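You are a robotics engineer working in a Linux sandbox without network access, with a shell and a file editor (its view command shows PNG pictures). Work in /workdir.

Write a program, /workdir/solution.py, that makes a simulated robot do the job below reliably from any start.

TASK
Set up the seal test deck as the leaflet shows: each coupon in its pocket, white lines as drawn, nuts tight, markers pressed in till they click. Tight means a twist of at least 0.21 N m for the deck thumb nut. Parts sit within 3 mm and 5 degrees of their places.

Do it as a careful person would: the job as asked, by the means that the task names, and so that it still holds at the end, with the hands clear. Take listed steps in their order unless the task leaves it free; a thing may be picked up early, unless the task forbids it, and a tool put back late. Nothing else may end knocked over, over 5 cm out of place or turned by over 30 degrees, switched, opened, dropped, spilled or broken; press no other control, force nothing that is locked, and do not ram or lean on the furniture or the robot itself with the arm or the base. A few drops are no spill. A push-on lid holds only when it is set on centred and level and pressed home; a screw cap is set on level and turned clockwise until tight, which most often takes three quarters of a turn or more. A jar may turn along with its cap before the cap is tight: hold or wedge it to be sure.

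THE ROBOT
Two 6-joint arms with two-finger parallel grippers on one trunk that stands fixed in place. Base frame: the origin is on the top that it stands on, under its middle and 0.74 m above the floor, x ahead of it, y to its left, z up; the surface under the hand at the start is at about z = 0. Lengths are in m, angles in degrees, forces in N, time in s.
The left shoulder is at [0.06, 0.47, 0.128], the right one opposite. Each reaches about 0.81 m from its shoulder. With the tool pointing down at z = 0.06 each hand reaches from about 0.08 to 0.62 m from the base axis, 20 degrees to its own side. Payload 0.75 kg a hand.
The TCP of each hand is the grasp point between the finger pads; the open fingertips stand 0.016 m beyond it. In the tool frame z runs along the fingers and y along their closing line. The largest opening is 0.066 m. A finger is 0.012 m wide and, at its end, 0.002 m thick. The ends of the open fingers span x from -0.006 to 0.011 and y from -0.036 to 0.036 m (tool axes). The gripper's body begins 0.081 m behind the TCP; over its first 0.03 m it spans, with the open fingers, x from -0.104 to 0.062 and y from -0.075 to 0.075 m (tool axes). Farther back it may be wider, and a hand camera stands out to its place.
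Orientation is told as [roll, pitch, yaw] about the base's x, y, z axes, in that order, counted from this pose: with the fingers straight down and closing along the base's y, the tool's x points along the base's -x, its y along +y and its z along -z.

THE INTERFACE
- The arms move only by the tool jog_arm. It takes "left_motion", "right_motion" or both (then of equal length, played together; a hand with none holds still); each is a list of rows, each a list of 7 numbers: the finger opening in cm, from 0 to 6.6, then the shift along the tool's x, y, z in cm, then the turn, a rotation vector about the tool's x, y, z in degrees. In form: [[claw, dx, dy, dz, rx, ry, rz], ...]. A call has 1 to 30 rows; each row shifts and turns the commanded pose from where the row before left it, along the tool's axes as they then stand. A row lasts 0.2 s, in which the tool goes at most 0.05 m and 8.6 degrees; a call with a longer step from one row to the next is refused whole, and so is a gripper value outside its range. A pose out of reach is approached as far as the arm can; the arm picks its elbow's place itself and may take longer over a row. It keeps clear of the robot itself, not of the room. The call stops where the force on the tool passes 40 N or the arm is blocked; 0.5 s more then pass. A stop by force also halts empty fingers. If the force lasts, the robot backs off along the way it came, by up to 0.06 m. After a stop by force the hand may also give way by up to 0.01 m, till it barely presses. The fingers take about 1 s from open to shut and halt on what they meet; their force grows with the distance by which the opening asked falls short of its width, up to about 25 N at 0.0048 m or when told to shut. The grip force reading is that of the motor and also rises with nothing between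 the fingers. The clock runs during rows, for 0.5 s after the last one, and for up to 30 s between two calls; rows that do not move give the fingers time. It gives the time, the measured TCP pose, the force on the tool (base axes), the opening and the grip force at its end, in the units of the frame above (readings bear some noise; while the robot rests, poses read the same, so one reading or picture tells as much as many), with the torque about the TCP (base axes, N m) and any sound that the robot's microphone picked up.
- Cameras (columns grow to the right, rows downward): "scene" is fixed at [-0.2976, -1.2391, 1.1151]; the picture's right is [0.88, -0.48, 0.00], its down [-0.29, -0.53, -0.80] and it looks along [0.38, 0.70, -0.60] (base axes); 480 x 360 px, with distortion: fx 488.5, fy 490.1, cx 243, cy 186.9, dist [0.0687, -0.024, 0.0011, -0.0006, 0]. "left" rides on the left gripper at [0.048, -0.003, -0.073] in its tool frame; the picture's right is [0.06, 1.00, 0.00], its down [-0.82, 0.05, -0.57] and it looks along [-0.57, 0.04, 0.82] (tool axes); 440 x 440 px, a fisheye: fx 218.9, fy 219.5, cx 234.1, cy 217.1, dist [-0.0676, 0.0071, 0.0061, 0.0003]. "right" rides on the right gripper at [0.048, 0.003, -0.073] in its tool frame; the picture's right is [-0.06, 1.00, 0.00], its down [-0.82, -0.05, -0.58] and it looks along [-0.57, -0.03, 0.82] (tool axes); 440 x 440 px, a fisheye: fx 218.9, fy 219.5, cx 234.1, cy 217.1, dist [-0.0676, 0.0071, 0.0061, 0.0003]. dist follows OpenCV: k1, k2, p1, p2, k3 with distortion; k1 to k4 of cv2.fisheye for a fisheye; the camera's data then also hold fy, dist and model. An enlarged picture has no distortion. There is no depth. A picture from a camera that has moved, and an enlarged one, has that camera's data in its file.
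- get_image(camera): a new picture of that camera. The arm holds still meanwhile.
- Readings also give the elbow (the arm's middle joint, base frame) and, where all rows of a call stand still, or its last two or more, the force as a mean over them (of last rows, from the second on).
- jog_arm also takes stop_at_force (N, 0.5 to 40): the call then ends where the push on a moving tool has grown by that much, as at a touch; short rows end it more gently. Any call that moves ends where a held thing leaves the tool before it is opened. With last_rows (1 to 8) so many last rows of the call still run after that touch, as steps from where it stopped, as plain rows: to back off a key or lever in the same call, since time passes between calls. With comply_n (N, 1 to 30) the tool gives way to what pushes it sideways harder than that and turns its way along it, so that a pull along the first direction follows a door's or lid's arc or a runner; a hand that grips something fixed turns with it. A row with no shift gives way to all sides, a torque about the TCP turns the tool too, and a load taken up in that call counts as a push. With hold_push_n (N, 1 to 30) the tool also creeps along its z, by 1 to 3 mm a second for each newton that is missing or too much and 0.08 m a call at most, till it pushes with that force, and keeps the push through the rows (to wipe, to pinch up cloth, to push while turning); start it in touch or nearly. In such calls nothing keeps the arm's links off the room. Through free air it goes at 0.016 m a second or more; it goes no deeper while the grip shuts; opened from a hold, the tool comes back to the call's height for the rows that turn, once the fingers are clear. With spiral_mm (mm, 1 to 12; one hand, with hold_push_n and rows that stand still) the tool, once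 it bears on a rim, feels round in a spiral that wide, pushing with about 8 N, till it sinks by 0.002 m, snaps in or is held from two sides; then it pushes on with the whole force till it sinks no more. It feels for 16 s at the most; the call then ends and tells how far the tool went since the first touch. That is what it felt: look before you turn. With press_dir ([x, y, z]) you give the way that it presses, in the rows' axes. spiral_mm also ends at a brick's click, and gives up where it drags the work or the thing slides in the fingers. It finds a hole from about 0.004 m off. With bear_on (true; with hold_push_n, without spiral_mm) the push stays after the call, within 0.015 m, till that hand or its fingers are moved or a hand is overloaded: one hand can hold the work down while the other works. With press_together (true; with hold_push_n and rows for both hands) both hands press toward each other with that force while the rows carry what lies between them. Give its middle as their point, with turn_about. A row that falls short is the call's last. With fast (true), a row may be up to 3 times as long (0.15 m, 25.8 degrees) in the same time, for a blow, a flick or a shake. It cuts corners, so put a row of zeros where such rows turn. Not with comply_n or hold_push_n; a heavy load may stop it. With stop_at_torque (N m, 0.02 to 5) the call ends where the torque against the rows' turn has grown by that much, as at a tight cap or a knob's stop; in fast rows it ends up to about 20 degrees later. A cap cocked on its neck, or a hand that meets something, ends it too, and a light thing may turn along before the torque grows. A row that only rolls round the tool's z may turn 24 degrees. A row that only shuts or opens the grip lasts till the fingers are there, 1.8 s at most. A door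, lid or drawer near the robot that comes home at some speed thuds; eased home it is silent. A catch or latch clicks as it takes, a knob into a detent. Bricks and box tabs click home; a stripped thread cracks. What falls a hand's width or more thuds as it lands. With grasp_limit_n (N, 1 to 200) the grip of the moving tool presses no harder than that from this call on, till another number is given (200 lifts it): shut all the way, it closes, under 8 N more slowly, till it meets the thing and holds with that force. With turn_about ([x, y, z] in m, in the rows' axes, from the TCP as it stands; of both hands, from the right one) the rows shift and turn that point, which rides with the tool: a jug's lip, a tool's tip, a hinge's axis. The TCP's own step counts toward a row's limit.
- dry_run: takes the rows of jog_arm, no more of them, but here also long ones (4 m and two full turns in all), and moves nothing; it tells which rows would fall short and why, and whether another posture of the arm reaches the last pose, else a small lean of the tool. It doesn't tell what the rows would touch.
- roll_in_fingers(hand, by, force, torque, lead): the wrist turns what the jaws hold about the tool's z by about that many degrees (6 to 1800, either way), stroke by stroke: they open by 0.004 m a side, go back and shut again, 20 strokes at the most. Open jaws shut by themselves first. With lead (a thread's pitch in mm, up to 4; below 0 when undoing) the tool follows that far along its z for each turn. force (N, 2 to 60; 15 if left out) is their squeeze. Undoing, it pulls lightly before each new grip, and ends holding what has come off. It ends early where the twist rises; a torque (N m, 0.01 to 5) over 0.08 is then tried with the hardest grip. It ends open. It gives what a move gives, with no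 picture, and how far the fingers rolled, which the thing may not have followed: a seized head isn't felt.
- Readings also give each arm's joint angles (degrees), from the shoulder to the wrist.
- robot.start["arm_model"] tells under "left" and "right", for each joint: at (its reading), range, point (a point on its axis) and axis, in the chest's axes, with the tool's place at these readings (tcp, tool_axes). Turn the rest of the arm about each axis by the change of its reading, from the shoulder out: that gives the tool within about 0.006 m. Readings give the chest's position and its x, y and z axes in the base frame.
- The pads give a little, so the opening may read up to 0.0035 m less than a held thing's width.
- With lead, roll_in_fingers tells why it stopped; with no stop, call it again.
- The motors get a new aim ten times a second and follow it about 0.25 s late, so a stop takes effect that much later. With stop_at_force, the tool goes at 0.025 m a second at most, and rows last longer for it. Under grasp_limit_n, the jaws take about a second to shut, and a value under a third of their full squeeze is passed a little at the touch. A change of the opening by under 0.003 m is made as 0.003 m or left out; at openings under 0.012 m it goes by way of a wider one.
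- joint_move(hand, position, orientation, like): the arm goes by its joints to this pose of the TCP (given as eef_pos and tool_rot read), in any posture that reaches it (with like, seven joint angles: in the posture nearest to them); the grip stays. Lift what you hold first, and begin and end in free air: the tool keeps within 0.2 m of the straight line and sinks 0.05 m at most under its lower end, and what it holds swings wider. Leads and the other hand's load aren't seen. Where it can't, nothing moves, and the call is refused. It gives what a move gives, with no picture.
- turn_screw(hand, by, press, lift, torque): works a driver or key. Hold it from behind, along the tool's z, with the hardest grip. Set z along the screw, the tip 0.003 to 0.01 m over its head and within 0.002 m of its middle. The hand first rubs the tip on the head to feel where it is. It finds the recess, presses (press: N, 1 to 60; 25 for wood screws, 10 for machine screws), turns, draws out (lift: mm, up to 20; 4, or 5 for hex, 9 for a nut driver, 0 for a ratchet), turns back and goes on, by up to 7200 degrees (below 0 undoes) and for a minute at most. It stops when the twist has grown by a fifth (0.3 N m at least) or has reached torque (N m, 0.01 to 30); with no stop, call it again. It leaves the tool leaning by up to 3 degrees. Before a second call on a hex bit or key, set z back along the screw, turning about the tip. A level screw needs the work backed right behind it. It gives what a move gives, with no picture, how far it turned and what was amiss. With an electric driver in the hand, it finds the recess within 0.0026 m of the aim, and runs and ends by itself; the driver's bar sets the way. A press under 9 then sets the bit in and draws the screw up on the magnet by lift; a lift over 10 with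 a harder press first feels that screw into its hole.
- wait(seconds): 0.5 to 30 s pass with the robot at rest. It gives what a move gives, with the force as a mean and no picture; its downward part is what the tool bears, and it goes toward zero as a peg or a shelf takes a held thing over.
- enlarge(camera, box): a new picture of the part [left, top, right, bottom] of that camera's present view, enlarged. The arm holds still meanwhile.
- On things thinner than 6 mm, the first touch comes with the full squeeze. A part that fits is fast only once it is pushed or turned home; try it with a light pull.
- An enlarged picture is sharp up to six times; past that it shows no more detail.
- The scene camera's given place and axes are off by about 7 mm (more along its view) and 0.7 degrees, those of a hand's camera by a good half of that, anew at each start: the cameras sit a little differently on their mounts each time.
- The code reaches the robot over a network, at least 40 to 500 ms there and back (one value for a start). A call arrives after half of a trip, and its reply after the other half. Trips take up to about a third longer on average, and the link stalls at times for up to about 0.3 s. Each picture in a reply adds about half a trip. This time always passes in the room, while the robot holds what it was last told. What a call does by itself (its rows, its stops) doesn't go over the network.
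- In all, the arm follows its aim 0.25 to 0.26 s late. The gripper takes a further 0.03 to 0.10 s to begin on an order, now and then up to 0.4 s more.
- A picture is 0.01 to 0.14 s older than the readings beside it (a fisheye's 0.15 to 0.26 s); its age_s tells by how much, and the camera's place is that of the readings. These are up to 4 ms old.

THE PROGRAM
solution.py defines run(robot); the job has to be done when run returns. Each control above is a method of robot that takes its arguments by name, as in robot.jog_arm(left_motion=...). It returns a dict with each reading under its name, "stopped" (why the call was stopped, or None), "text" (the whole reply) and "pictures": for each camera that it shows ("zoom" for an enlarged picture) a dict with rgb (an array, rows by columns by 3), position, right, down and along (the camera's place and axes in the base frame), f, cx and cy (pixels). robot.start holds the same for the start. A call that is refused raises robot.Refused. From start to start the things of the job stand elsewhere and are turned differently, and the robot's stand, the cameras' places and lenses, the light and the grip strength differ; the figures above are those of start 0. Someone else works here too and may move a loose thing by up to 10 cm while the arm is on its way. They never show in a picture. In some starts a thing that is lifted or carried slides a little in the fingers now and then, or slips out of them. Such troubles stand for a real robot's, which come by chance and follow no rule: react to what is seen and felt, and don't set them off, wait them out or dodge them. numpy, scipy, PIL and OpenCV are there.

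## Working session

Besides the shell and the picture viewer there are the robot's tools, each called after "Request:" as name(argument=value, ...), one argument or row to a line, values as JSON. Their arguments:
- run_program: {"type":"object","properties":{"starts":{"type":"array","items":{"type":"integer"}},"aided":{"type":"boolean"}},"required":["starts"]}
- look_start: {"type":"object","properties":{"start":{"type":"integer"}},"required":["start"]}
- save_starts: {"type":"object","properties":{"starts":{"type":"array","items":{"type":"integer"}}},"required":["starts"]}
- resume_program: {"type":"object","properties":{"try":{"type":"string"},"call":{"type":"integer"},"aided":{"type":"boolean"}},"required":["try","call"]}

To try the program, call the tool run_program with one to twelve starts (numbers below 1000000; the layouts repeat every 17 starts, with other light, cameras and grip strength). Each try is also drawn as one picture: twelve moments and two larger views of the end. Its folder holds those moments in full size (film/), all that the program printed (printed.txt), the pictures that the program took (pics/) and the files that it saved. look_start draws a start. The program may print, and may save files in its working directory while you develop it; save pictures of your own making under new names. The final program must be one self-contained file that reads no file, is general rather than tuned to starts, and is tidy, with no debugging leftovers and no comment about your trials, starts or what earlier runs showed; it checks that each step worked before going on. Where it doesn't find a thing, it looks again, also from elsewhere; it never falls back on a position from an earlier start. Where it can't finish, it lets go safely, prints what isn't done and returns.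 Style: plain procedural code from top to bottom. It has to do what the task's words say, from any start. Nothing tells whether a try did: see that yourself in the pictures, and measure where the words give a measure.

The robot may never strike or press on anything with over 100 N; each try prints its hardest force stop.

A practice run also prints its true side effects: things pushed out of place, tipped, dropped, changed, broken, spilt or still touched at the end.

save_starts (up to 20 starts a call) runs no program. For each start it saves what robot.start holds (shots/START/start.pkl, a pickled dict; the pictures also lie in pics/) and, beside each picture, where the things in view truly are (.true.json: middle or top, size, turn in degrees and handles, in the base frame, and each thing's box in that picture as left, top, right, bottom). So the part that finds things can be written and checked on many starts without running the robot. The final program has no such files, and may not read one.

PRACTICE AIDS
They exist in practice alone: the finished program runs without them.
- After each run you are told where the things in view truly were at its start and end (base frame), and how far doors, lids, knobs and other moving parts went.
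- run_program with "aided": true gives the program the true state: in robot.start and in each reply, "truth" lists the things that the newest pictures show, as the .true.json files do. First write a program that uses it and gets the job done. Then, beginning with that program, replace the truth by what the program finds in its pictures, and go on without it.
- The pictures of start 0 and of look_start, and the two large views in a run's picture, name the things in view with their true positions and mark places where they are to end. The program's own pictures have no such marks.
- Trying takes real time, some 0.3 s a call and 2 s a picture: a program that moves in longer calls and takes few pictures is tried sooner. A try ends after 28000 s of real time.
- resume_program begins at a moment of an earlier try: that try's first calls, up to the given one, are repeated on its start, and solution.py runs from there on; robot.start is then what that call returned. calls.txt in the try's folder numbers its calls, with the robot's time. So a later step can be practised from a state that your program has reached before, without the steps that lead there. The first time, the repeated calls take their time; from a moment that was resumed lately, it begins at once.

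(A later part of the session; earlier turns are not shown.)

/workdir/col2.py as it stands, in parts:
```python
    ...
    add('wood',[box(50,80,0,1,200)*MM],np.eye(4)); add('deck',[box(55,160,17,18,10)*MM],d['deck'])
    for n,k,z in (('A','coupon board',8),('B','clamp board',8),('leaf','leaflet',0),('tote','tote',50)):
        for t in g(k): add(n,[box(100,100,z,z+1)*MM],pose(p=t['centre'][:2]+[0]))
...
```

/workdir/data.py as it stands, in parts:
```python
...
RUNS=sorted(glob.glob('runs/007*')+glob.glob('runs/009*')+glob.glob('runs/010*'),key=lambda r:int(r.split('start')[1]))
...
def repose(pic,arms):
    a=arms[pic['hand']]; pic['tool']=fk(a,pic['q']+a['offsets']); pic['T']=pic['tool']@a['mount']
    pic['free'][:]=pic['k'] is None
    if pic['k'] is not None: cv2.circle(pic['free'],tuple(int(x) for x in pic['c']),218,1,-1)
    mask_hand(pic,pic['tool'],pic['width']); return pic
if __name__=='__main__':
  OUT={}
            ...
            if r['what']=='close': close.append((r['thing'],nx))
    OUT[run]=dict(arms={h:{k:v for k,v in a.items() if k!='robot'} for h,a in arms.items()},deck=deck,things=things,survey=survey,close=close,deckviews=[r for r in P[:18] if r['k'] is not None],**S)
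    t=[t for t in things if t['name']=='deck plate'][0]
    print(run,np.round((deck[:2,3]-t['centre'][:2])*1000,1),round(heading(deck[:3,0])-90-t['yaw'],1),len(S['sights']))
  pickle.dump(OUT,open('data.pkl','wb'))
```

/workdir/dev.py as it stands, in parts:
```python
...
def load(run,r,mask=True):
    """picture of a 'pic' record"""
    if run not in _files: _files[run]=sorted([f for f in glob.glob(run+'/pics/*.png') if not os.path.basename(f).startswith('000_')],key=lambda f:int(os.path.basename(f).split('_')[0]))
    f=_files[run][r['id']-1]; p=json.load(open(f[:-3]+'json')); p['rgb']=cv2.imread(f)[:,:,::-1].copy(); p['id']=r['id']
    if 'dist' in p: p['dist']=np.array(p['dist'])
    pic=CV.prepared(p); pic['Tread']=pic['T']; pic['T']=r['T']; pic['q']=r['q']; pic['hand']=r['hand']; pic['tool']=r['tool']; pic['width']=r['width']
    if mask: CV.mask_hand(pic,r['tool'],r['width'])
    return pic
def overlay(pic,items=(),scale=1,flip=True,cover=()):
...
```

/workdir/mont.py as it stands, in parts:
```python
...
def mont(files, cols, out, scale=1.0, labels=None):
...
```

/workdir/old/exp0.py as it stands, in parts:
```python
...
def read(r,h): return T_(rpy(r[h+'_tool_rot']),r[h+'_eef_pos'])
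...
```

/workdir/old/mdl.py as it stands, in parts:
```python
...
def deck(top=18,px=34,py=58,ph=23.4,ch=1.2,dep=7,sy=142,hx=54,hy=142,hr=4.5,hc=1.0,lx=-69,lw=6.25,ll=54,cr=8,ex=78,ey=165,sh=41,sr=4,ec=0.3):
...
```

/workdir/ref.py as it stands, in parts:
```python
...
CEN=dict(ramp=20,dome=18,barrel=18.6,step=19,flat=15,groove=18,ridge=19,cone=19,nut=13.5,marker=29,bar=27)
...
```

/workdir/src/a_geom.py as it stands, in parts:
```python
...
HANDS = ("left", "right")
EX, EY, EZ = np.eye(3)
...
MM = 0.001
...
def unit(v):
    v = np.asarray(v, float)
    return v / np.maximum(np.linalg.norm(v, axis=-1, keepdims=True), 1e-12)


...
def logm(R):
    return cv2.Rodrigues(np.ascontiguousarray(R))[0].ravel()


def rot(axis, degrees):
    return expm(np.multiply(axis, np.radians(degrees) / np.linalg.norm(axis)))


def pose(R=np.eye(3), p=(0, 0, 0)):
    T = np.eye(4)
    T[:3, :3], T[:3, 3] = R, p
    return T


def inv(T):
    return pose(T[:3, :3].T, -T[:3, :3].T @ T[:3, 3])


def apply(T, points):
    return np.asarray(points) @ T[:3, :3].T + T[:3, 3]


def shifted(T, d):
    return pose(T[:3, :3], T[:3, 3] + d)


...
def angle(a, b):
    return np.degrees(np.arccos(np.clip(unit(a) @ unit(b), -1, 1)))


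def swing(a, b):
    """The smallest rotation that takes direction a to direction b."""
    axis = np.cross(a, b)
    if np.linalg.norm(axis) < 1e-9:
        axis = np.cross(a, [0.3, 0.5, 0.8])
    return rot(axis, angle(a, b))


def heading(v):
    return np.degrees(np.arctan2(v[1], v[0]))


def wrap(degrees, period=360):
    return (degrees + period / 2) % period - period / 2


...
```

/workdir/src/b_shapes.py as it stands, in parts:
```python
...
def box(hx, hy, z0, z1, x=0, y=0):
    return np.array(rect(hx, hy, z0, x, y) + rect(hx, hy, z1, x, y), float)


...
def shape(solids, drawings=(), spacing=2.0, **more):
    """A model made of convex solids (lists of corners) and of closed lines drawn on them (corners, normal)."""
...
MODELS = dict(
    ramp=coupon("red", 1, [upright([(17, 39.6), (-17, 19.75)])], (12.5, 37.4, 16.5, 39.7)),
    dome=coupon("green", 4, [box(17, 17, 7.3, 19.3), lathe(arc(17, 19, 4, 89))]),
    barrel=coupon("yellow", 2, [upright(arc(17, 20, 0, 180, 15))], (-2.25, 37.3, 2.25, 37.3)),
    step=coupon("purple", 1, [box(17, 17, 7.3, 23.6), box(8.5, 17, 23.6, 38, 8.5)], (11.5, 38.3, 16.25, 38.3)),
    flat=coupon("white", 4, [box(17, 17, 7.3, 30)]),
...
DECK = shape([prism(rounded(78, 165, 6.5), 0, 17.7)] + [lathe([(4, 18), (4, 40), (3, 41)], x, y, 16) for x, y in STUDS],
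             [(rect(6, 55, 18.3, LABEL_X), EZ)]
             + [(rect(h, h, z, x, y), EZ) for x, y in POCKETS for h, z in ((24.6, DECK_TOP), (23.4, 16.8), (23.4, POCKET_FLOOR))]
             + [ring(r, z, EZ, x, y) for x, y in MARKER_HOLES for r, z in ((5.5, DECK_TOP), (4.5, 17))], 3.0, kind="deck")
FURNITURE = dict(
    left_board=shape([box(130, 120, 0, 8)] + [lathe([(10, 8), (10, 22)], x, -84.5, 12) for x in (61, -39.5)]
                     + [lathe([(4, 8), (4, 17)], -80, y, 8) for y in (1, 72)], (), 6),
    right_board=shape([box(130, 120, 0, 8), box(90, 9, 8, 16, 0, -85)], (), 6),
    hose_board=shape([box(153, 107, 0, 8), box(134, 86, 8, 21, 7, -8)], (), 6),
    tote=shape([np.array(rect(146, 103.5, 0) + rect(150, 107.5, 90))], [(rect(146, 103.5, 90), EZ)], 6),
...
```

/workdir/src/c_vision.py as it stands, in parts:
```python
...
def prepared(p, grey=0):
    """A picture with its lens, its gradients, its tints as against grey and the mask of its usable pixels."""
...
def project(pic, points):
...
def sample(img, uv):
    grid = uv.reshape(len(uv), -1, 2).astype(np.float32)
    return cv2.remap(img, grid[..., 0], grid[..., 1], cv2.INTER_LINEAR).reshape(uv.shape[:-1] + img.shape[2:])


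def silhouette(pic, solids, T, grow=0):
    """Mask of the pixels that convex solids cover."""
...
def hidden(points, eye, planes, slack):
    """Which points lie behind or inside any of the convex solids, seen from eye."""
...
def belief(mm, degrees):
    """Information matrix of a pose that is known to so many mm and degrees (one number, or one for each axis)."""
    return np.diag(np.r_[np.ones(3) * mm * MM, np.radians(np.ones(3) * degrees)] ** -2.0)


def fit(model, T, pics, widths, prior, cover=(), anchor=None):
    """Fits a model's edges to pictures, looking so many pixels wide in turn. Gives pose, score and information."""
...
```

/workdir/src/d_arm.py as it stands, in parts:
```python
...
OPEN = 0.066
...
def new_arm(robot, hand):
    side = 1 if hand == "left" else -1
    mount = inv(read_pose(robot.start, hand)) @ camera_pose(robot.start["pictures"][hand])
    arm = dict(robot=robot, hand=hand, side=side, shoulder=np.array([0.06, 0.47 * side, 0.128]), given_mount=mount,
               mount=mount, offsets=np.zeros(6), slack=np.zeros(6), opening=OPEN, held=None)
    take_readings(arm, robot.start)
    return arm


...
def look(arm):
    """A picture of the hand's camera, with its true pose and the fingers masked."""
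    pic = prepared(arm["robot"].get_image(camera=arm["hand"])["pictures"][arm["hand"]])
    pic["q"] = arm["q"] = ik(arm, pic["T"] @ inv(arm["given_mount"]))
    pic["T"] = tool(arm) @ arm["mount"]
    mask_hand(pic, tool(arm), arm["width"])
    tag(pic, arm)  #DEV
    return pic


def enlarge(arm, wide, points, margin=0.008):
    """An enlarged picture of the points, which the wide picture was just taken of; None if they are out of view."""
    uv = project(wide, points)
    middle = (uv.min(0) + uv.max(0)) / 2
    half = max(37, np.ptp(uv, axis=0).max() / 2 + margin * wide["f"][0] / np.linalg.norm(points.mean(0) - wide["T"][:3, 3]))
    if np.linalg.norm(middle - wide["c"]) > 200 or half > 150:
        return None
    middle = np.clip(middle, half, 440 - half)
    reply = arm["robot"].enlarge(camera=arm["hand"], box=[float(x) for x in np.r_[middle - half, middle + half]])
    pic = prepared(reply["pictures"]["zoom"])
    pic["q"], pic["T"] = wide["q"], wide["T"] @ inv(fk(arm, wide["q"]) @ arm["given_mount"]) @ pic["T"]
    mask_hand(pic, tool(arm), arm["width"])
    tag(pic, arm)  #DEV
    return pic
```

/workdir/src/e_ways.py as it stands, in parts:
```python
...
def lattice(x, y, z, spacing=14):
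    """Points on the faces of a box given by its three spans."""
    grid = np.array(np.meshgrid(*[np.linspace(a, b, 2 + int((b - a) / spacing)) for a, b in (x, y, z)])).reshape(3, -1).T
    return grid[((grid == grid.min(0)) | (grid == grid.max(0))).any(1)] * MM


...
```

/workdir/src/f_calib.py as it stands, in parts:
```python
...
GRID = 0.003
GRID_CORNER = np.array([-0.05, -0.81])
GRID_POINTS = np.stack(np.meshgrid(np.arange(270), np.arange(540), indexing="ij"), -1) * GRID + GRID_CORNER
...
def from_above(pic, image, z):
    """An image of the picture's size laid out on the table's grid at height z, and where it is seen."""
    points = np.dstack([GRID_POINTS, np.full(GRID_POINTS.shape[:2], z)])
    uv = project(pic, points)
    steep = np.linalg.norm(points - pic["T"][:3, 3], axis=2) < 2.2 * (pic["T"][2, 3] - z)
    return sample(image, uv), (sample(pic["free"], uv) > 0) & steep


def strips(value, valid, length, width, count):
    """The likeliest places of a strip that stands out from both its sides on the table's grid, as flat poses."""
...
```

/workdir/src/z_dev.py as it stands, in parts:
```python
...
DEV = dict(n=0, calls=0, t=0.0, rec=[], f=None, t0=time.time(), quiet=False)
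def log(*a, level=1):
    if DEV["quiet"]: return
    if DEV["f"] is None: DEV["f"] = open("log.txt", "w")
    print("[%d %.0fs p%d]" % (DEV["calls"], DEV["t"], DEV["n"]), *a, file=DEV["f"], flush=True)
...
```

```bash
cd /workdir && python3 - <<'E'
s=open('src/b_shapes.py').read()
for c,h in (("red",-9),("green",-146),("yellow",-80),("purple",65),("blue",123),("orange",-45),("pink",21)): pass
open('src/b_shapes.py','w').write(s)
s=open('src/d_arm.py').read()
s=s.replace('''slack=np.zeros(6), opening=OPEN, held=None)''','''slack=np.zeros(6), opening=OPEN, held=None, grey=np.zeros(3))''')
s=s.replace('''get_image(camera=arm["hand"])["pictures"][arm["hand"]])''','''get_image(camera=arm["hand"])["pictures"][arm["hand"]], arm["grey"])''')
s=s.replace('''prepared(reply["pictures"]["zoom"])''','''prepared(reply["pictures"]["zoom"], arm["grey"])''')
open('src/d_arm.py','w').write(s)
E
cat > src/g_find.py <<'E'
from f_calib import *
# ---------------------------------------------------------------- finding things

# Hue, its tolerance and the least saturation of each colour, in log ratios against the deck's grey.
COLOURS = dict(red=(-9, 16, 0.5), pink=(21, 14, 0.33), purple=(65, 18, 0.3), blue=(123, 20, 0.3), green=(-146, 18, 0.4),
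               yellow=(-81, 9, 0.5), orange=(-44, 15, 0.55), brass=(-72, 19, 0.47))


def likeness(tint, colour, usual):
    """How well each pixel has the colour, from 0 to 1; usual is the brightness of its surroundings."""
    a, b, bright = tint[..., 0], tint[..., 1], tint[..., 2] - usual
    strength = np.hypot(a, b)
    if colour == "black":
        return (-bright / 0.3 - 0.9).clip(0, 1) * (2 - strength / 0.13).clip(0, 1)
    if colour == "white":
        return (1.7 - np.hypot(a - 0.025, b + 0.06) / 0.045).clip(0, 1) * (2 + bright / 0.4).clip(0, 1)
    hue, tolerance, least = COLOURS[colour]
    return (2 - 1.5 * np.abs(wrap(np.degrees(np.arctan2(b, a)) - hue)) / tolerance).clip(0, 1) * (0.5 + (strength - least) / 0.15).clip(0, 1)


def mosaic(pics, z):
    """The median tints of pictures on the table's grid at height z, and where any of them shows it."""
    layers = [from_above(pic, pic["tint"], z) for pic in pics]
    count = np.sum([shown for _, shown in layers], 0)
    stack = np.sort([np.where(shown[..., None], tint, 9) for tint, shown in layers], 0)
    middle = np.take_along_axis(stack, ((count - 1) // 2).clip(0)[None, :, :, None], 0)[0]
    return middle * (count > 0)[..., None].astype(np.float32), count > 0


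def footprint(model, T, grow=0.0):
    """The cells of the table's grid under a thing."""
    mask = np.zeros(GRID_POINTS.shape[:2], np.uint8)
    cells = (apply(T, np.vstack(model["solids"]))[:, :2] - GRID_CORNER) / GRID
    cv2.fillConvexPoly(mask, cv2.convexHull(np.round(cells[:, ::-1]).astype(np.int32)), 1)
    return cv2.distanceTransform(1 - mask, cv2.DIST_L2, 3) <= grow / GRID


def find_furniture(pics, deck):
    """Poses of the boards, the tote and the leaflet: rectangles on the wood, squared up with the robot."""
    tint, shown = mosaic(pics, 0.004)
    plain = (np.hypot(tint[..., 0] - 0.18, tint[..., 1] + 0.28) / 0.1 - 0.8).clip(0, 1)
    x, y = (GRID_POINTS - deck[:2, 3]).transpose(2, 0, 1)
    sides = dict(leaflet=x > 0.15, left_board=y > 0.25, right_board=y < -0.25, hose_board=y > 0.45, tote=y < -0.45)
    free, found = ~footprint(DECK, deck, 0.003), {}
    for name, side in sides.items():
        model, starts = FURNITURE[name], []
        half = model["solids"][0][0, :2] * -1
        for yaw in range(-6, 7, 2):
            local = np.abs((np.stack(np.meshgrid(*[np.arange(-80, 81)] * 2, indexing="ij"), -1) * GRID) @ rot(EZ, yaw)[:2, :2])
            outside = (local - half).max(2)
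            kernel = -np.sign(outside) * (np.abs(outside) < 0.015)
            score = cv2.filter2D(((plain * free - 0.5) * shown).astype(np.float32), -1, kernel, borderType=cv2.BORDER_CONSTANT)
            k = np.unravel_index(np.argmax(score * side), score.shape)
            starts.append((score[k], pose(rot(EZ, yaw), np.r_[GRID_POINTS[k], 0])))
        T = max(starts, key=lambda item: item[0])[1]
        near = sorted(pics, key=lambda pic: np.linalg.norm(pic["T"][:2, 3] - T[:2, 3]))[:8]
        found[name], score, _ = fit(model, T, near, (6, 3, 1.5), belief((10, 10, 1), (0.3, 0.3, 2)))
        log("furniture", name, np.round(found[name][:3, 3] / MM), round(heading(found[name][:3, 0]), 1), round(score, 2))  #DEV
        free &= ~footprint(model, found[name], 0.003)
    return found
E
cat > t1.py <<'E'
from data import *
from g_find import *
D=pickle.load(open('data.pkl','rb'))
def pics_of(run):
    d=D[run]; pics=[repose(load(run,r,False),d['arms']) for r in d['deckviews']+d['survey']]
    for h in HANDS:
        grey=np.median(np.vstack([p['tint'][(silhouette(p,[box(55,160,17,18,10)*MM],d['deck'])&p['free'])>0] for p in pics[:14] if p['hand']==h]),0)
        d['arms'][h]['grey']=grey
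        for p in pics:
            if p['hand']==h: p['tint']-=grey
    return pics
if __name__=='__main__':
  FU={}
  for run,d in D.items():
    pics=pics_of(run); t0=time.time(); F=find_furniture(pics,d['deck']); FU[run]=F; o=[]
    for n,k in (('left_board','coupon board'),('right_board','clamp board'),('tote','tote'),('leaflet','leaflet'),('hose_board','plug')):
        t=[t for t in d['things'] if k in t['name']]
        if not t: o.append('%s %s'%(n[:5],np.round(F[n][:2,3]*1000))); continue
        if k=='plug': p=np.array([apply(inv(F[n]),u['centre']) for u in t])*1000; o.append('plugs %.0f..%.0f %.0f'%(p[:,0].min(),p[:,0].max(),p[:,1].mean()))
        else: o.append('%s %s %.0f'%(n[:5],np.round((F[n][:2,3]-t[0]['centre'][:2])*1000),heading(F[n][:3,0])-t[0]['yaw']-90))
    print(run[-2:],' | '.join(o),'%.1fs'%(time.time()-t0))
  pickle.dump(FU,open('fur.pkl','wb'))
E
python3 t1.py
```

```text
17 left_ [4. 1.] 0 | right [2. 2.] 0 | tote [-69.   3.] 0 | leafl [5. 0.] -0 | plugs -121..133 -75 1.2s
18 left_ [ 1. -2.] 0 | right [ 1. -4.] -0 | tote [-283.   65.] 1 | leafl [ 2. -4.] -1 | plugs -119..135 -72 1.0s
19 left_ [ 2. -2.] -1 | right [-5. -0.] -1 | tote [-78.   1.] -0 | leafl [621. -33.] | plugs -83..133 -72 1.0s
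20 left_ [-4.  0.] -0 | right [-8.  1.] -0 | tote [-80.   1.] -0 | leafl [-5. -2.] -0 | plugs -115..101 -75 1.1s
21 left_ [-8.  2.] 0 | right [-4.  6.] 0 | tote [-73.   6.] 0 | leafl [-4.  5.] 0 | plugs -69..147 -75 1.0s
22 left_ [ 4. -7.] -1 | right [-3. -5.] -0 | tote [-75.  -3.] -1 | leafl [ 1. -9.] -1 | plugs -124..130 -67 1.1s
23 left_ [-1.  1.] 0 | right [0. 4.] 0 | tote [ 289. -637.] | leafl [1. 3.] 1 | plugs -116..138 -75 1.0s
24 left_ [-5.  3.] 0 | right [-2.  3.] 0 | tote [55.  4.] -0 | leafl [-2.  4.] 0 | plugs -73..143 -77 1.0s
25 left_ [-8. -3.] 1 | right [-2. -1.] 0 | tote [-346.  107.] 3 | leafl [-4.  1.] 1 | plugs -108..146 -71 1.0s
26 left_ [-5.  0.] -1 | right [-6.  4.] -0 | tote [-75.   4.] 0 | leafl [613. -25.] | plugs -114..140 -75 1.0s
27 left_ [4. 1.] 0 | right [4. 1.] 0 | tote [60.  3.] -0 | leafl [6. 0.] 0 | plugs -84..132 -73 1.0s
28 left_ [-0.  2.] 1 | right [4. 2.] 1 | tote [-341.  111.] 4 | leafl [3. 3.] 1 | plugs -115..139 -76 1.0s
29 left_ [ 1. -2.] -0 | right [-4.  2.] -1 | tote [-75.   3.] -0 | leafl [-0. -3.] -1 | plugs -121..133 -71 1.0s
30 left_ [ 6. -0.] -1 | right [-1. -0.] -1 | tote [-349.  123.] -4 | leafl [ 3. -3.] -1 | plugs -126..90 -75 1.0s
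31 left_ [-3. -1.] -0 | right [-3.  2.] 0 | tote [-73.   5.] 0 | leafl [-3. -1.] 0 | plugs -115..139 -73 1.0s
32 left_ [6. 2.] 0 | right [5. 3.] -0 | tote [-343.  116.] 3 | leafl [6. 1.] -0 | plugs -123..131 -76 1.0s
33 left_ [-3.  4.] 0 | right [ 3. 10.] 1 | tote [-342.  113.] 4 | leafl [2. 9.] 0 | plugs -75..141 -76 0.9s
```

```bash
cd /workdir && cat > v4.py <<'E'
from t1 import *
ims=[]
for run in [RUNS[i] for i in (0,1,8,13)]:
    pics=pics_of(run); t,s=mosaic(pics,0.09)
    a=np.dstack([0.5+t[...,1]*2,0.5+0*t[...,0],0.5+t[...,0]*2]); v=np.repeat((0.7+t[...,2:]*0.5),3,2)
    ims+=[(np.clip(x,0,1)*255).astype(np.uint8)[::-1,::-1][:,270:] for x in (a,v)]
mont(ims,4,'v/a.png',1.3)
E
python3 v4.py
```

```text
(no output)
```

View /workdir/v/a.png

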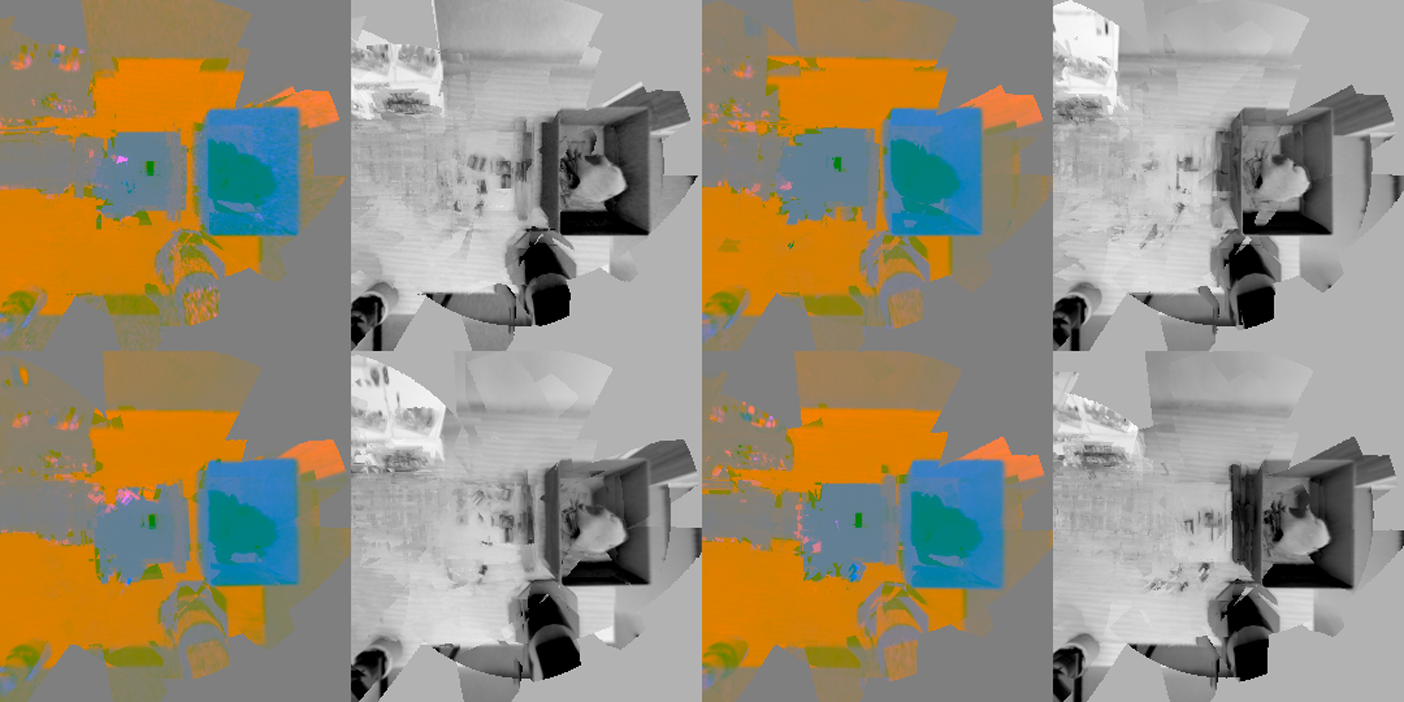

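```bash
cd /workdir && python3 - <<'E'
s=open('src/g_find.py').read()
a=s.index('def find_furniture')
s=s[:a]+'''def find_rectangle(model, value, where, pics):
    """The pose of a piece of furniture, about square with the robot, whose value on the grid is high inside its outline."""
    steps = np.stack(np.meshgrid(*[np.arange(-80, 81) * GRID] * 2, indexing="ij"), -1)
    starts = []
    for yaw in range(-6, 7, 2):
        outside = (np.abs(steps @ rot(EZ, yaw)[:2, :2]) - model["solids"][0][:, :2].max(0)).max(2)
        score = cv2.filter2D(value.astype(np.float32), -1, -np.sign(outside) * (np.abs(outside) < 0.015)) * where
        k = np.unravel_index(np.argmax(score), score.shape)
        starts.append((score[k], pose(rot(EZ, yaw), np.r_[GRID_POINTS[k], 0])))
    T = max(starts, key=lambda item: item[0])[1]
    near = sorted(pics, key=lambda pic: np.linalg.norm(pic["T"][:2, 3] - T[:2, 3]))[:8]
    return fit(model, T, near, (6, 3, 1.5), belief((10, 10, 1), (0.3, 0.3, 2)))[0]


def find_furniture(pics, deck):
    """Poses of the leaflet and the boards, which stand out from the wood, and of the bluish tote."""
    x, y = (GRID_POINTS - deck[:2, 3]).transpose(2, 0, 1)
    tint, shown = mosaic(pics, 0.09)
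    bluish = ((tint[..., 1] - tint[..., 0]) / 0.12 - 0.6).clip(0, 1)
    found = dict(tote=find_rectangle(FURNITURE["tote"], (bluish - 0.5) * shown, y < -0.4, pics))
    tint, shown = mosaic(pics, 0.004)
    plain = (np.hypot(tint[..., 0] - 0.18, tint[..., 1] + 0.28) / 0.1 - 0.8).clip(0, 1) * ~footprint(DECK, deck, 0.003)
    plain *= ~footprint(FURNITURE["tote"], found["tote"], 0.01)
    for name, where in dict(leaflet=x > 0.15, left_board=y > 0.25, right_board=y < -0.25, hose_board=y > 0.45).items():
        found[name] = find_rectangle(FURNITURE[name], (plain - 0.5) * shown, where, pics)
        plain *= ~footprint(FURNITURE[name], found[name], 0.003)
    return found


def ground(world, place):
    """The height of what a thing at this place lies on."""
    height = 0.0
    for model, T in fixed_things(world):
        low, high = model["solids"][0].min(0), model["solids"][0].max(0)
        p = apply(inv(T), np.r_[place[:2], 0])
        if high[2] < 0.03 and (p[:2] > low[:2]).all() and (p[:2] < high[:2]).all():
            height = high[2]
    return height


def fixed_things(world):
    return [(DECK, world["deck"])] + [(FURNITURE[name], T) for name, T in world["furniture"].items()]


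def cropped(pic, place, radius):
    """The part of a picture round a place."""
    uv = project(pic, place + box(1, 1, -1, 1) * radius)
    (u0, v0), (u1, v1) = (np.clip(p, 0, pic["free"].shape[::-1]).astype(int) for p in (uv.min(0), uv.max(0)))
    return dict(pic, c=pic["c"] - [u0, v0], **{key: pic[key][v0:v1, u0:u1] for key in ("rgb", "gx", "gy", "tint", "free")})


def showing(model, place, pics, cover, count):
    """The pictures that show a part at this place best, cut down to it, with the likeness of its colour."""
    radius, found = np.ptp(model["hull"], axis=0).max() / 2, []
    probes = place + lattice((-1, 1), (-1, 1), (0, 0), 1) / MM * min(radius, 0.04)
    for pic in pics:
        eye = pic["T"][:3, 3]
        clear = sample(pic["free"], project(pic, probes)) > 0
        for other, T in cover:
            clear &= ~hidden(apply(inv(T), probes), apply(inv(T), eye), other["planes"], 0.001)
        if clear.mean() > 0.3 and angle(eye - place, EZ) < 70:
            found.append((clear.mean() ** 2 * np.sqrt(unit(eye - place)[2]) * pic["f"][0] / np.linalg.norm(eye - place), pic))
    crops = [cropped(pic, place, radius + 0.02) for _, pic in sorted(found, key=lambda item: -item[0])[:count]]
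    for pic in crops:
        pic["like"] = likeness(pic["tint"], model["colour"], np.percentile(pic["tint"][..., 2][pic["free"] > 0], 60))
    return crops


def paint(model, T, pic, cover=()):
    """How well the colours in a picture from showing() bear out a part at pose T, about 1 at the best."""
    free = pic["free"] > 0
    for other, place in cover:
        free &= silhouette(pic, other["solids"], place, 1) == 0
    whole = silhouette(pic, model["solids"], T)
    inside = (silhouette(pic, model["solids"][:1], T) if model["kind"] == "marker" else whole) > 0
    around = cv2.dilate(whole, np.ones((3, 3)), iterations=int(0.005 * pic["f"][0] / np.linalg.norm(pic["T"][:3, 3] - T[:3, 3]))) > whole
    if min((inside & free).sum(), (around & free).sum()) < 10:
        return 0.0
    score = pic["like"][inside & free].mean() - 0.7 * pic["like"][around & free].mean()
    if len(model["white"]):
        uv = project(pic, apply(T, model["white"]))
        shown = sample(free.astype(np.uint8), uv) > 0
        if model["kind"] == "coupon":
            shown &= ~hidden(model["white"], apply(inv(T), pic["T"][:3, 3]), model["planes"], 0.0005)
        lighter = sample(pic["tint"], uv)[:, 2] - np.median(pic["tint"][..., 2][inside & free])
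        score += 0.3 * ((lighter / 0.5).clip(0, 1) - 0.7) @ shown / len(shown)
    return score


def recognise(world, model, place, pics):
    """The pose of a part that lies about at this place, in any of its ways of lying, and how sure that is."""
    crops = showing(model, place, pics, [(FURNITURE[name], world["furniture"][name]) for name in ("leaflet", "tote")], 3)
    if not crops:
        return None, 0.0
    guesses = []
    for down in model["rests"]:
        period = 360 if abs(down[2]) < 0.99 else 360 // (model["turns"] or 24)
        for yaw in range(0, period, 15):
            R = rot(EZ, yaw) @ swing(down, -EZ)
            corners = model["hull"] @ R.T
            T = pose(R, np.r_[place[:2] - (corners.min(0) + corners.max(0))[:2] / 2, ground(world, place) - corners[:, 2].min()])
            guesses.append((sum(paint(model, T, pic) for pic in crops[:2]) + 0.2 * (down[2] < -0.99), T))
    starts = []
    for _, T in sorted(guesses, key=lambda item: -item[0]):
        if len(starts) < 6 and all(turn_between(model, T, other) > 25 for other in starts):
            starts.append(T)
    return best_fit(model, starts, crops, (5, 3, 1.5, 1), belief((8, 8, 5), 8))


def turn_between(model, A, B):
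    """Degrees between two poses of a part, its likeness in turns taken into account."""
    if not model["turns"]:
        return angle(A[:3, 2], B[:3, 2])
    return min(np.degrees(np.linalg.norm(logm(A[:3, :3] @ rot(EZ, turn) @ B[:3, :3].T))) for turn in range(0, 360, 360 // model["turns"]))


def best_fit(model, starts, crops, widths, prior, cover=()):
    """The best of the fits from some starting poses, with its score from edges and colours."""
    fits = [fit(model, T, crops, widths, prior, cover)[:2] for T in starts]
    scores = [(edges + 0.6 * np.mean([paint(model, T, pic, cover) for pic in crops])) / 1.2 for T, edges in fits]
    return fits[np.argmax(scores)][0], max(scores)


def blobs(value, radius, count):
    """The places on the table's grid where a spot of about this radius stands out most."""
    response = cv2.GaussianBlur(value, (0, 0), 0.6 * radius / GRID) - cv2.GaussianBlur(value, (0, 0), 1.5 * radius / GRID)
    places = []
    for _ in range(count):
        _, best, _, (column, row) = cv2.minMaxLoc(response)
        if best > 0.06:
            places.append(np.r_[GRID_POINTS[row, column], 0.02])
        cv2.circle(response, (column, row), int(1.8 * radius / GRID), 0, -1)
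    return places


def search(world, model, pics, view, others):
    """Poses and scores of what may be this part, best first; view is the pictures' mosaic, others the parts known."""
    tint, shown = view
    usual = cv2.medianBlur((tint[..., 2] * 50 + 160).clip(0, 255).astype(np.uint8), 41) / 50 - 3.2
    like = (likeness(tint, model["colour"], usual) * shown).astype(np.float32)
    for other, T in others + [(FURNITURE[name], world["furniture"][name]) for name in ("leaflet", "tote")]:
        like[footprint(other, T, 0.004)] = 0
    if model["kind"] == "bar":
        starts = [shifted(T, EZ * z) @ pose(rot(EX, roll), EX * x) for T in strips(like, shown, 0.3, 0.03, 2)
                  for z, roll in ((0, 0), (0.016, 0), (0.008, 20), (0.008, -20)) for x in (-0.015, 0.015)]
        found = [best_fit(model, [T], crops, (8, 5, 3, 1.5, 1), belief((15, 15, 8), 10))
                 for T in starts for crops in [showing(model, T[:3, 3], pics, (), 4)] if crops]
    else:
        radius, count = dict(coupon=(0.023, 2), nut=(0.014, 4), marker=(0.014, 8))[model["kind"]]
        found = [recognise(world, model, place, pics) for place in blobs(like, radius, count)]
    return sorted([item for item in found if item[0] is not None], key=lambda item: -item[1])
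'''
open('src/g_find.py','w').write(s)
E
cat > t2.py <<'E'
from t1 import *
from ref import CEN
REF=pickle.load(open('ref.pkl','rb'))
def one(run):
    d=D[run]; pics=pics_of(run); t0=time.time()
    world=dict(deck=d['deck'],furniture=find_furniture(pics,d['deck'])); view=mosaic(pics,0.02); known=[]; o=[]; out=[]
    t=[t for t in d['things'] if 'tote' in t['name']]
    if t: o.append('tote %s'%np.round((world['furniture']['tote'][:2,3]-t[0]['centre'][:2])*1000))
    for n in ['ramp','dome','barrel','step','groove','ridge','cone','flat','bar','nut','marker']:
        m=MODELS[n]; c=search(world,m,pics,view,known); k=2 if n in('nut','marker') else 1; got=[]
        refs=[r[1] for r in REF[run] if r[0]==n]
        rest=[]
        for T,s in c:
            if any(np.linalg.norm(apply(T,m['middle'])-apply(G,m['middle']))<0.018 for G,_ in got): continue
            if len(got)<k: got.append((T,s))
            else: rest.append(s)
        for T,s in got:
            known.append((m,T)); out.append((n,T,s))
            e=min([(np.linalg.norm(apply(T,m['middle'])-apply(R,m['middle']))*1000,turn_between(m,T,R)) for R in refs],default=(-1,-1))
            o.append('%s %.2f'%(n[:4],s)+('' if e[0]<4.5 and e[1]<6 else ' !%.0fmm,%.0fd'%e))
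        if len(got)<k: o.append(n+' MISSING')
        if rest and rest[0]>0.45: o.append('(%.2f)'%rest[0])
    print(run[-2:],' '.join(o),'%.0fs'%(time.time()-t0),flush=True)
    return world,out
if __name__=='__main__':
    from multiprocessing import Pool
    cv2.setNumThreads(0)
    runs=[r for r in RUNS if len(sys.argv)<2 or r[-2:] in sys.argv[1:]]
    with Pool(2) as p: res=p.map(one,runs,1)
    if len(runs)==17: pickle.dump(dict(zip(runs,res)),open('found.pkl','wb'))
E
export OMP_NUM_THREADS=1 OPENBLAS_NUM_THREADS=1; time python3 t2.py
```

```text
18 tote [ 1. -3.] ramp 1.01 dome 0.95 !14mm,154d barr 0.95 step 1.01 groo 0.96 ridg 0.89 cone 0.88 flat 0.84 bar 0.52 !1058mm,84d (0.50) nut 0.78 nut 0.72 mark 0.89 !2mm,6d mark 0.52 !819mm,88d (0.51) 8s
17 tote [1. 2.] ramp 0.94 !19mm,177d dome 1.07 !13mm,173d barr 0.94 step 1.00 groo 1.02 ridg 0.90 cone 0.90 flat 0.95 bar 0.79 (0.55) nut 0.84 !5mm,163d nut 0.73 !2mm,7d (0.50) mark 0.97 !1mm,6d mark 0.75 !3mm,9d (0.46) 9s
19 tote [-7.  0.] ramp 0.98 !6mm,1d dome 1.06 !19mm,163d barr 0.88 step 0.92 groo 0.87 ridg 0.83 cone 0.77 flat 0.88 bar 0.70 (0.57) nut 0.82 nut 0.81 mark 0.91 !2mm,8d mark 0.90 !5mm,3d (0.54) 7s
20 tote [-9.  1.] ramp 0.81 !17mm,155d dome 1.04 !15mm,165d barr 0.90 step 0.96 groo 0.97 ridg 0.88 cone 0.74 flat 0.89 (0.55) bar 0.53 !1083mm,80d (0.49) nut 0.94 nut 0.89 (0.49) mark 0.87 mark 0.56 !607mm,97d 8s
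21 tote [-2.  6.] ramp 0.92 dome 0.99 !15mm,159d barr 0.84 step 0.97 groo 0.82 ridg 0.86 cone 0.68 !13mm,139d flat 0.78 bar 0.66 (0.49) nut 0.87 !7mm,7d nut 0.85 mark 0.93 !5mm,2d mark 0.89 (0.45) 8s
22 tote [-5. -5.] ramp 0.63 !10mm,112d dome 0.93 !14mm,153d barr 0.95 step 0.93 groo 0.97 !16mm,170d ridg 0.88 cone 0.88 flat 0.86 bar 0.58 !977mm,88d (0.49) nut 0.87 nut 0.72 (0.47) mark 0.87 mark 0.56 !655mm,102d (0.45) 8s
23 ramp 0.88 !21mm,176d dome 0.99 !15mm,166d barr 0.92 step 0.95 groo 0.88 ridg 0.90 cone 0.67 !11mm,151d flat 0.87 !17mm,159d bar 0.77 !1103mm,32d (0.71) nut 0.79 nut 0.75 (0.45) mark 0.90 !2mm,6d mark 0.53 !646mm,140d (0.48) 7s
24 tote [-1.  4.] ramp 0.99 dome 0.98 !12mm,153d barr 0.87 step 0.95 groo 0.97 ridg 0.93 cone 0.88 flat 0.88 bar 0.77 (0.47) nut 0.76 nut 0.74 !4mm,10d mark 0.83 !2mm,7d mark 0.67 !7mm,9d (0.56) 8s
25 tote [ 2. -0.] ramp 0.80 dome 0.98 !14mm,170d barr 0.91 step 0.91 !5mm,3d groo 0.87 ridg 0.85 !18mm,169d cone 0.94 !15mm,164d flat 0.93 bar 0.67 (0.64) nut 0.94 !5mm,8d nut 0.77 (0.50) mark 0.84 mark 0.53 !961mm,136d (0.52) 8s
26 tote [-6.  3.] ramp 0.98 dome 0.92 !18mm,165d barr 0.92 step 0.84 groo 0.89 ridg 0.83 cone 0.88 flat 0.93 bar 0.68 (0.60) nut 0.91 !5mm,4d nut 0.80 mark 0.74 !14mm,172d mark 0.44 !960mm,74d 7s
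27 tote [6. 2.] ramp 0.99 dome 0.95 barr 0.93 step 0.90 groo 0.94 ridg 0.92 cone 0.86 flat 0.96 bar 0.81 !2mm,6d (0.63) nut 0.92 nut 0.82 mark 0.93 !1013mm,88d mark 0.80 !18mm,164d (0.48) 8s
28 tote [7. 1.] ramp 0.93 dome 1.04 !15mm,163d barr 0.86 step 0.92 !18mm,154d groo 0.97 ridg 0.93 cone 0.88 flat 0.87 bar 0.72 (0.55) nut 0.87 !3mm,11d nut 0.86 !5mm,2d mark 0.85 mark 0.55 !259mm,49d (0.51) 8s
29 tote [-5.  2.] ramp 0.95 dome 0.90 !12mm,151d barr 0.91 step 0.99 groo 0.86 !17mm,178d ridg 0.88 cone 0.89 flat 0.79 bar 0.48 !45mm,6d nut 0.91 !6mm,10d nut 0.86 (0.48) mark 0.91 mark 0.47 !792mm,95d 8s
30 tote [-3. -1.] ramp 0.95 dome 0.96 !15mm,155d barr 0.89 step 0.94 groo 0.98 ridg 0.78 !2mm,113d cone 0.85 flat 0.91 bar 0.59 !985mm,83d (0.59) nut 0.91 nut 0.75 !7mm,7d mark 0.89 mark 0.55 !798mm,124d (0.51) 7s
31 tote [-2.  4.] ramp 1.00 dome 1.05 !13mm,173d barr 0.89 step 0.92 groo 0.89 ridg 0.90 cone 0.72 !10mm,152d flat 0.81 bar 0.76 (0.56) nut 0.97 !3mm,9d nut 0.78 !3mm,11d mark 0.83 mark 0.83 (0.46) 8s
32 tote [4. 3.] ramp 0.95 dome 1.04 !17mm,173d barr 0.90 step 0.85 groo 0.81 !17mm,173d ridg 0.84 cone 0.84 flat 0.83 bar 0.66 (0.49) nut 0.88 nut 0.68 !1mm,9d mark 0.86 mark 0.49 !408mm,161d (0.48) 8s
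33 tote [7. 9.] ramp 0.82 !7mm,161d dome 1.04 !19mm,164d barr 0.85 step 0.61 !5mm,92d groo 0.91 !13mm,172d ridg 0.90 cone 0.87 flat 0.97 bar 0.51 !49mm,6d (0.49) nut 0.85 nut 0.85 mark 0.84 mark 0.46 !929mm,158d 8s
real	1m16.219s
user	2m18.736s
sys	0m3.323s
```

```bash
cd /workdir && python3 - <<'E'
s=open('src/g_find.py').read()
s=s.replace('''    return best_fit(model, starts, crops, (5, 3, 1.5, 1), belief((8, 8, 5), 8))
''','''    return best_fit(world, model, starts, crops, (5, 3, 1.5, 1), belief((8, 8, 3), 8))
''')
a=s.index('def best_fit'); b=s.index('def blobs')
s=s[:a]+'''def best_fit(world, model, starts, crops, widths, prior, cover=()):
    """The best of the fits from some starting poses, with its score from edges, colours and how likely it lies so."""
    found = []
    for start in starts:
        T, edges, _ = fit(model, start, crops, widths, prior, cover)
        corners = apply(T, model["hull"])
        low = corners[np.argmin(corners[:, 2])]
        amiss = max(0, -low[2] - 0.003, low[2] - max(ground(world, p) for p in (low, T[:3, 3])) - 0.008)
        unusual = model["kind"] != "marker" and T[2, 2] < 0.85
        found.append((T, (edges + 0.6 * np.mean([paint(model, T, pic, cover) for pic in crops])) / 1.2 - 20 * amiss - 0.08 * unusual))
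    return max(found, key=lambda item: item[1])


'''+s[b:]
s=s.replace("found = [best_fit(model,","found = [best_fit(world, model,")
s=s.replace('''    like = (likeness(tint, model["colour"], usual) * shown).astype(np.float32)
''','''    like = (likeness(tint, model["colour"], usual) * shown * WORK_AREA).astype(np.float32)
''')
s=s.replace('''def likeness(''','''WORK_AREA = ((np.abs(GRID_POINTS - [0.37, 0]) < [0.34, 0.66]).all(2) & (np.linalg.norm(GRID_POINTS, axis=2) > 0.07)
             & (np.linalg.norm(np.abs(GRID_POINTS) - [0.05, 0.47], axis=2) > 0.125))


def likeness(''').replace('''brass=(-72, 19, 0.47))


WORK''','''brass=(-72, 19, 0.47))
WORK''')
open('src/g_find.py','w').write(s)
E
export OMP_NUM_THREADS=1 OPENBLAS_NUM_THREADS=1; sed -i 's/e\[0\]<4.5 and e\[1\]<6/e[0]<7 and e[1]<12/' t2.py; time python3 t2.py
```

```text
18 tote [ 1. -3.] ramp 1.01 dome 0.92 barr 0.95 step 1.01 groo 0.96 ridg 0.89 cone 0.88 flat 0.83 bar 0.71 nut 0.78 nut 0.72 mark 0.90 mark 0.89 (0.46) 9s
17 tote [1. 2.] ramp 0.82 !2mm,90d dome 0.89 barr 0.94 step 1.00 groo 1.02 ridg 0.90 cone 0.89 flat 0.95 bar 0.79 (0.55) nut 0.73 nut 0.61 !5mm,157d mark 0.97 mark 0.74 9s
19 tote [-7.  0.] ramp 0.98 dome 0.84 barr 0.88 step 0.92 groo 0.87 ridg 0.83 cone 0.77 flat 0.87 bar 0.70 (0.49) nut 0.82 nut 0.81 mark 0.91 mark 0.76 9s
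20 tote [-9.  1.] ramp 0.42 !12mm,148d dome 0.91 barr 0.90 step 0.96 groo 0.96 ridg 0.88 cone 0.74 flat 0.89 bar 0.73 (0.49) nut 0.94 nut 0.84 mark 0.87 mark 0.79 9s
21 tote [-2.  6.] ramp 0.92 dome 0.80 barr 0.84 step 0.97 groo 0.82 ridg 0.86 cone 0.49 !4mm,122d flat 0.78 bar 0.66 (0.49) nut 0.86 nut 0.80 mark 0.92 mark 0.89 9s
22 tote [-5. -5.] ramp 0.48 !12mm,111d dome 0.89 barr 0.95 step 0.93 groo 0.92 ridg 0.88 cone 0.88 flat 0.84 bar 0.70 (0.49) nut 0.87 nut 0.72 mark 0.82 mark 0.81 9s
23 ramp 0.35 !19mm,153d dome 0.85 barr 0.92 step 0.95 groo 0.88 ridg 0.90 cone 0.52 !2mm,117d flat 0.83 bar 0.79 (0.76) nut 0.80 nut 0.75 mark 0.89 mark 0.44 !404mm,131d 8s
24 tote [-1.  4.] ramp 0.99 dome 0.95 barr 0.87 step 0.95 groo 0.97 ridg 0.93 cone 0.88 flat 0.88 bar 0.77 (0.47) nut 0.76 nut 0.74 mark 0.85 mark 0.61 !18mm,170d (0.48) 9s
25 tote [ 2. -0.] ramp 0.45 dome 0.82 barr 0.91 step 0.91 groo 0.87 ridg 0.84 cone 0.92 flat 0.93 bar 0.67 (0.50) nut 0.94 nut 0.78 mark 0.83 mark 0.73 !17mm,149d (0.55) 9s
26 tote [-6.  3.] ramp 0.98 dome 0.83 barr 0.93 step 0.84 groo 0.89 ridg 0.83 cone 0.88 flat 0.92 bar 0.68 (0.50) nut 0.80 nut 0.79 mark 0.74 !14mm,179d mark 0.73 !19mm,178d 8s
27 tote [6. 2.] ramp 0.99 dome 0.95 barr 0.93 step 0.89 groo 0.94 ridg 0.92 cone 0.86 flat 0.96 bar 0.81 (0.58) nut 0.92 nut 0.82 mark 0.79 !20mm,164d mark 0.73 !13mm,169d 8s
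28 tote [7. 1.] ramp 0.93 dome 0.86 barr 0.86 step 0.90 groo 0.97 ridg 0.93 cone 0.88 flat 0.87 bar 0.72 (0.55) nut 0.87 nut 0.82 mark 0.85 mark 0.83 8s
29 tote [-5.  2.] ramp 0.95 (0.59) dome 0.88 barr 0.91 step 0.99 groo 0.50 !3mm,159d ridg 0.89 cone 0.89 flat 0.79 bar 0.68 (0.48) nut 0.90 nut 0.86 mark 0.91 mark 0.76 !1mm,16d 8s
30 tote [-3. -1.] ramp 0.95 dome 0.94 barr 0.89 step 0.95 groo 0.98 ridg 0.70 !2mm,113d cone 0.85 flat 0.91 bar 0.80 !10mm,22d (0.63) nut 0.91 nut 0.59 mark 0.88 mark 0.77 8s
32 tote [4. 3.] ramp 0.95 dome 0.83 barr 0.90 step 0.86 groo 0.58 !9mm,106d ridg 0.85 cone 0.83 flat 0.83 bar 0.66 (0.49) nut 0.87 nut 0.68 mark 0.86 mark 0.69 (0.65) 8s
31 tote [-2.  4.] ramp 1.00 dome 0.90 barr 0.88 step 0.92 groo 0.89 ridg 0.90 cone 0.49 !12mm,120d flat 0.81 bar 0.77 (0.51) nut 0.97 nut 0.78 mark 0.84 mark 0.82 9s
33 tote [7. 9.] ramp 0.56 !6mm,161d dome 0.86 barr 0.85 step 0.65 !1mm,91d groo 0.82 ridg 0.90 cone 0.87 flat 0.97 bar 0.73 (0.51) nut 0.85 nut 0.84 mark 0.84 mark 0.61 !17mm,169d 8s
real	1m22.887s
user	2m31.402s
sys	0m3.393s
```

```bash
cd /workdir && cat > v5.py <<'E'
from t1 import *
import g_find as G
REF=pickle.load(open('ref.pkl','rb')); FO=pickle.load(open('found.pkl','rb'))
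ims=[]
for a in sys.argv[1:]:
    s,n=a.split(':'); k=int(n[-1]) if n[-1].isdigit() else 0; n=n.rstrip('01'); run=[r for r in RUNS if r[-2:]==s][0]
    pics=pics_of(run); world,out=FO[run]; T=[o[1] for o in out if o[0]==n][k]; m=MODELS[n]
    R=min([r[1] for r in REF[run] if r[0]==n],key=lambda R:np.linalg.norm(R[:3,3]-T[:3,3]))
    for c in showing(m,apply(R,m['middle']),pics,[(FURNITURE[x],world['furniture'][x]) for x in('leaflet','tote')],3):
        sc=170/max(c['free'].shape); ims.append(overlay(c,[(m,T)],sc))
    ims.append(cv2.resize(cv2.cvtColor((c['like']*c['free']*255).astype(np.uint8)[::-1,::-1].copy(),cv2.COLOR_GRAY2BGR),None,fx=sc,fy=sc))
mont(ims,8,'v/a.png')
E
python3 v5.py 20:ramp 22:ramp 23:ramp 25:ramp 21:cone 29:groove 30:ridge 33:step 26:marker0 23:marker1 17:nut1 30:bar
```

```text
Traceback (most recent call last):
  File "/workdir/v5.py", line 8, in <module>
    R=min([r[1] for r in REF[run] if r[0]==n],key=lambda R:np.linalg.norm(R[:3,3]-T[:3,3]))
ValueError: min() iterable argument is empty
```

View /workdir/v/a.png

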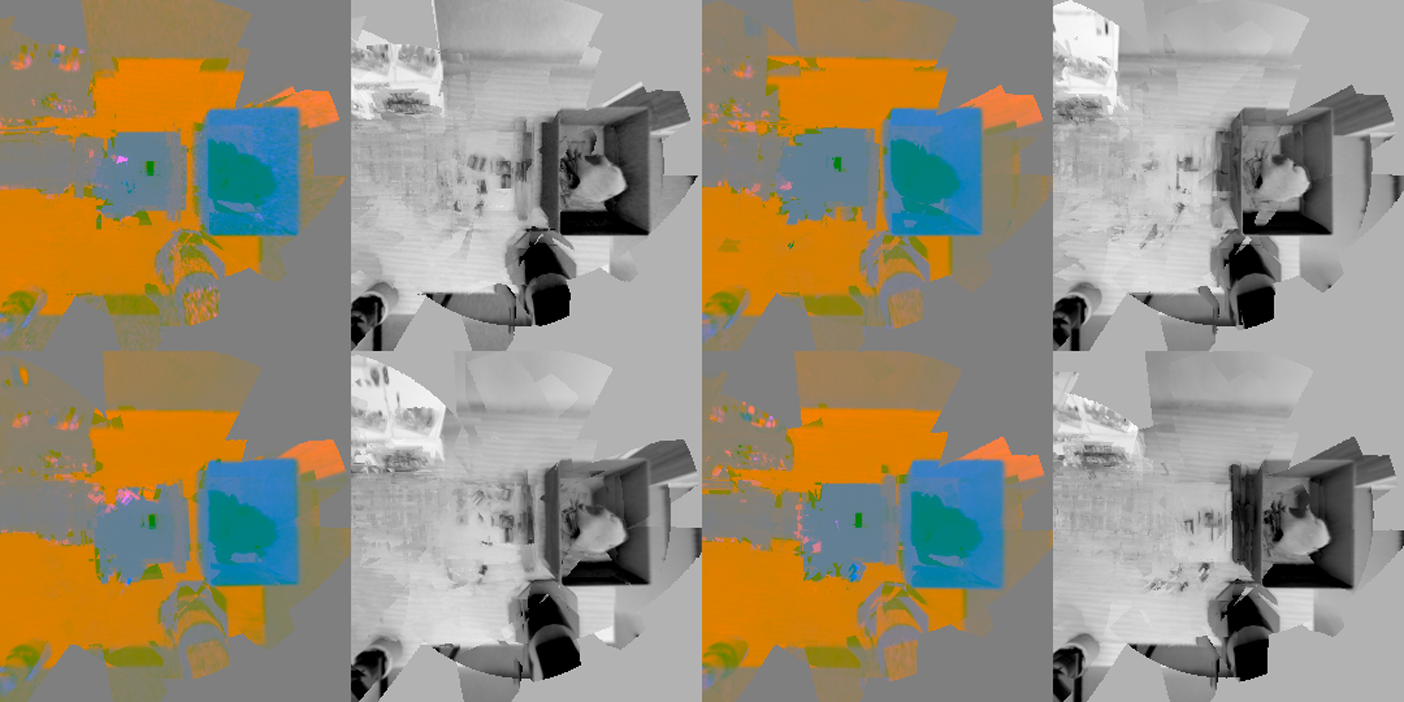

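```bash
cd /workdir && sed -i 's/key=lambda R:np.linalg.norm(R\[:3,3\]-T\[:3,3\]))/key=lambda R:np.linalg.norm(R[:3,3]-T[:3,3]),default=T)/' v5.py && python3 v5.py 20:ramp 22:ramp 23:ramp 25:ramp 21:cone 29:groove 30:ridge 33:step 26:marker0 23:marker1 17:nut1 30:bar
```

```text
(no output)
```

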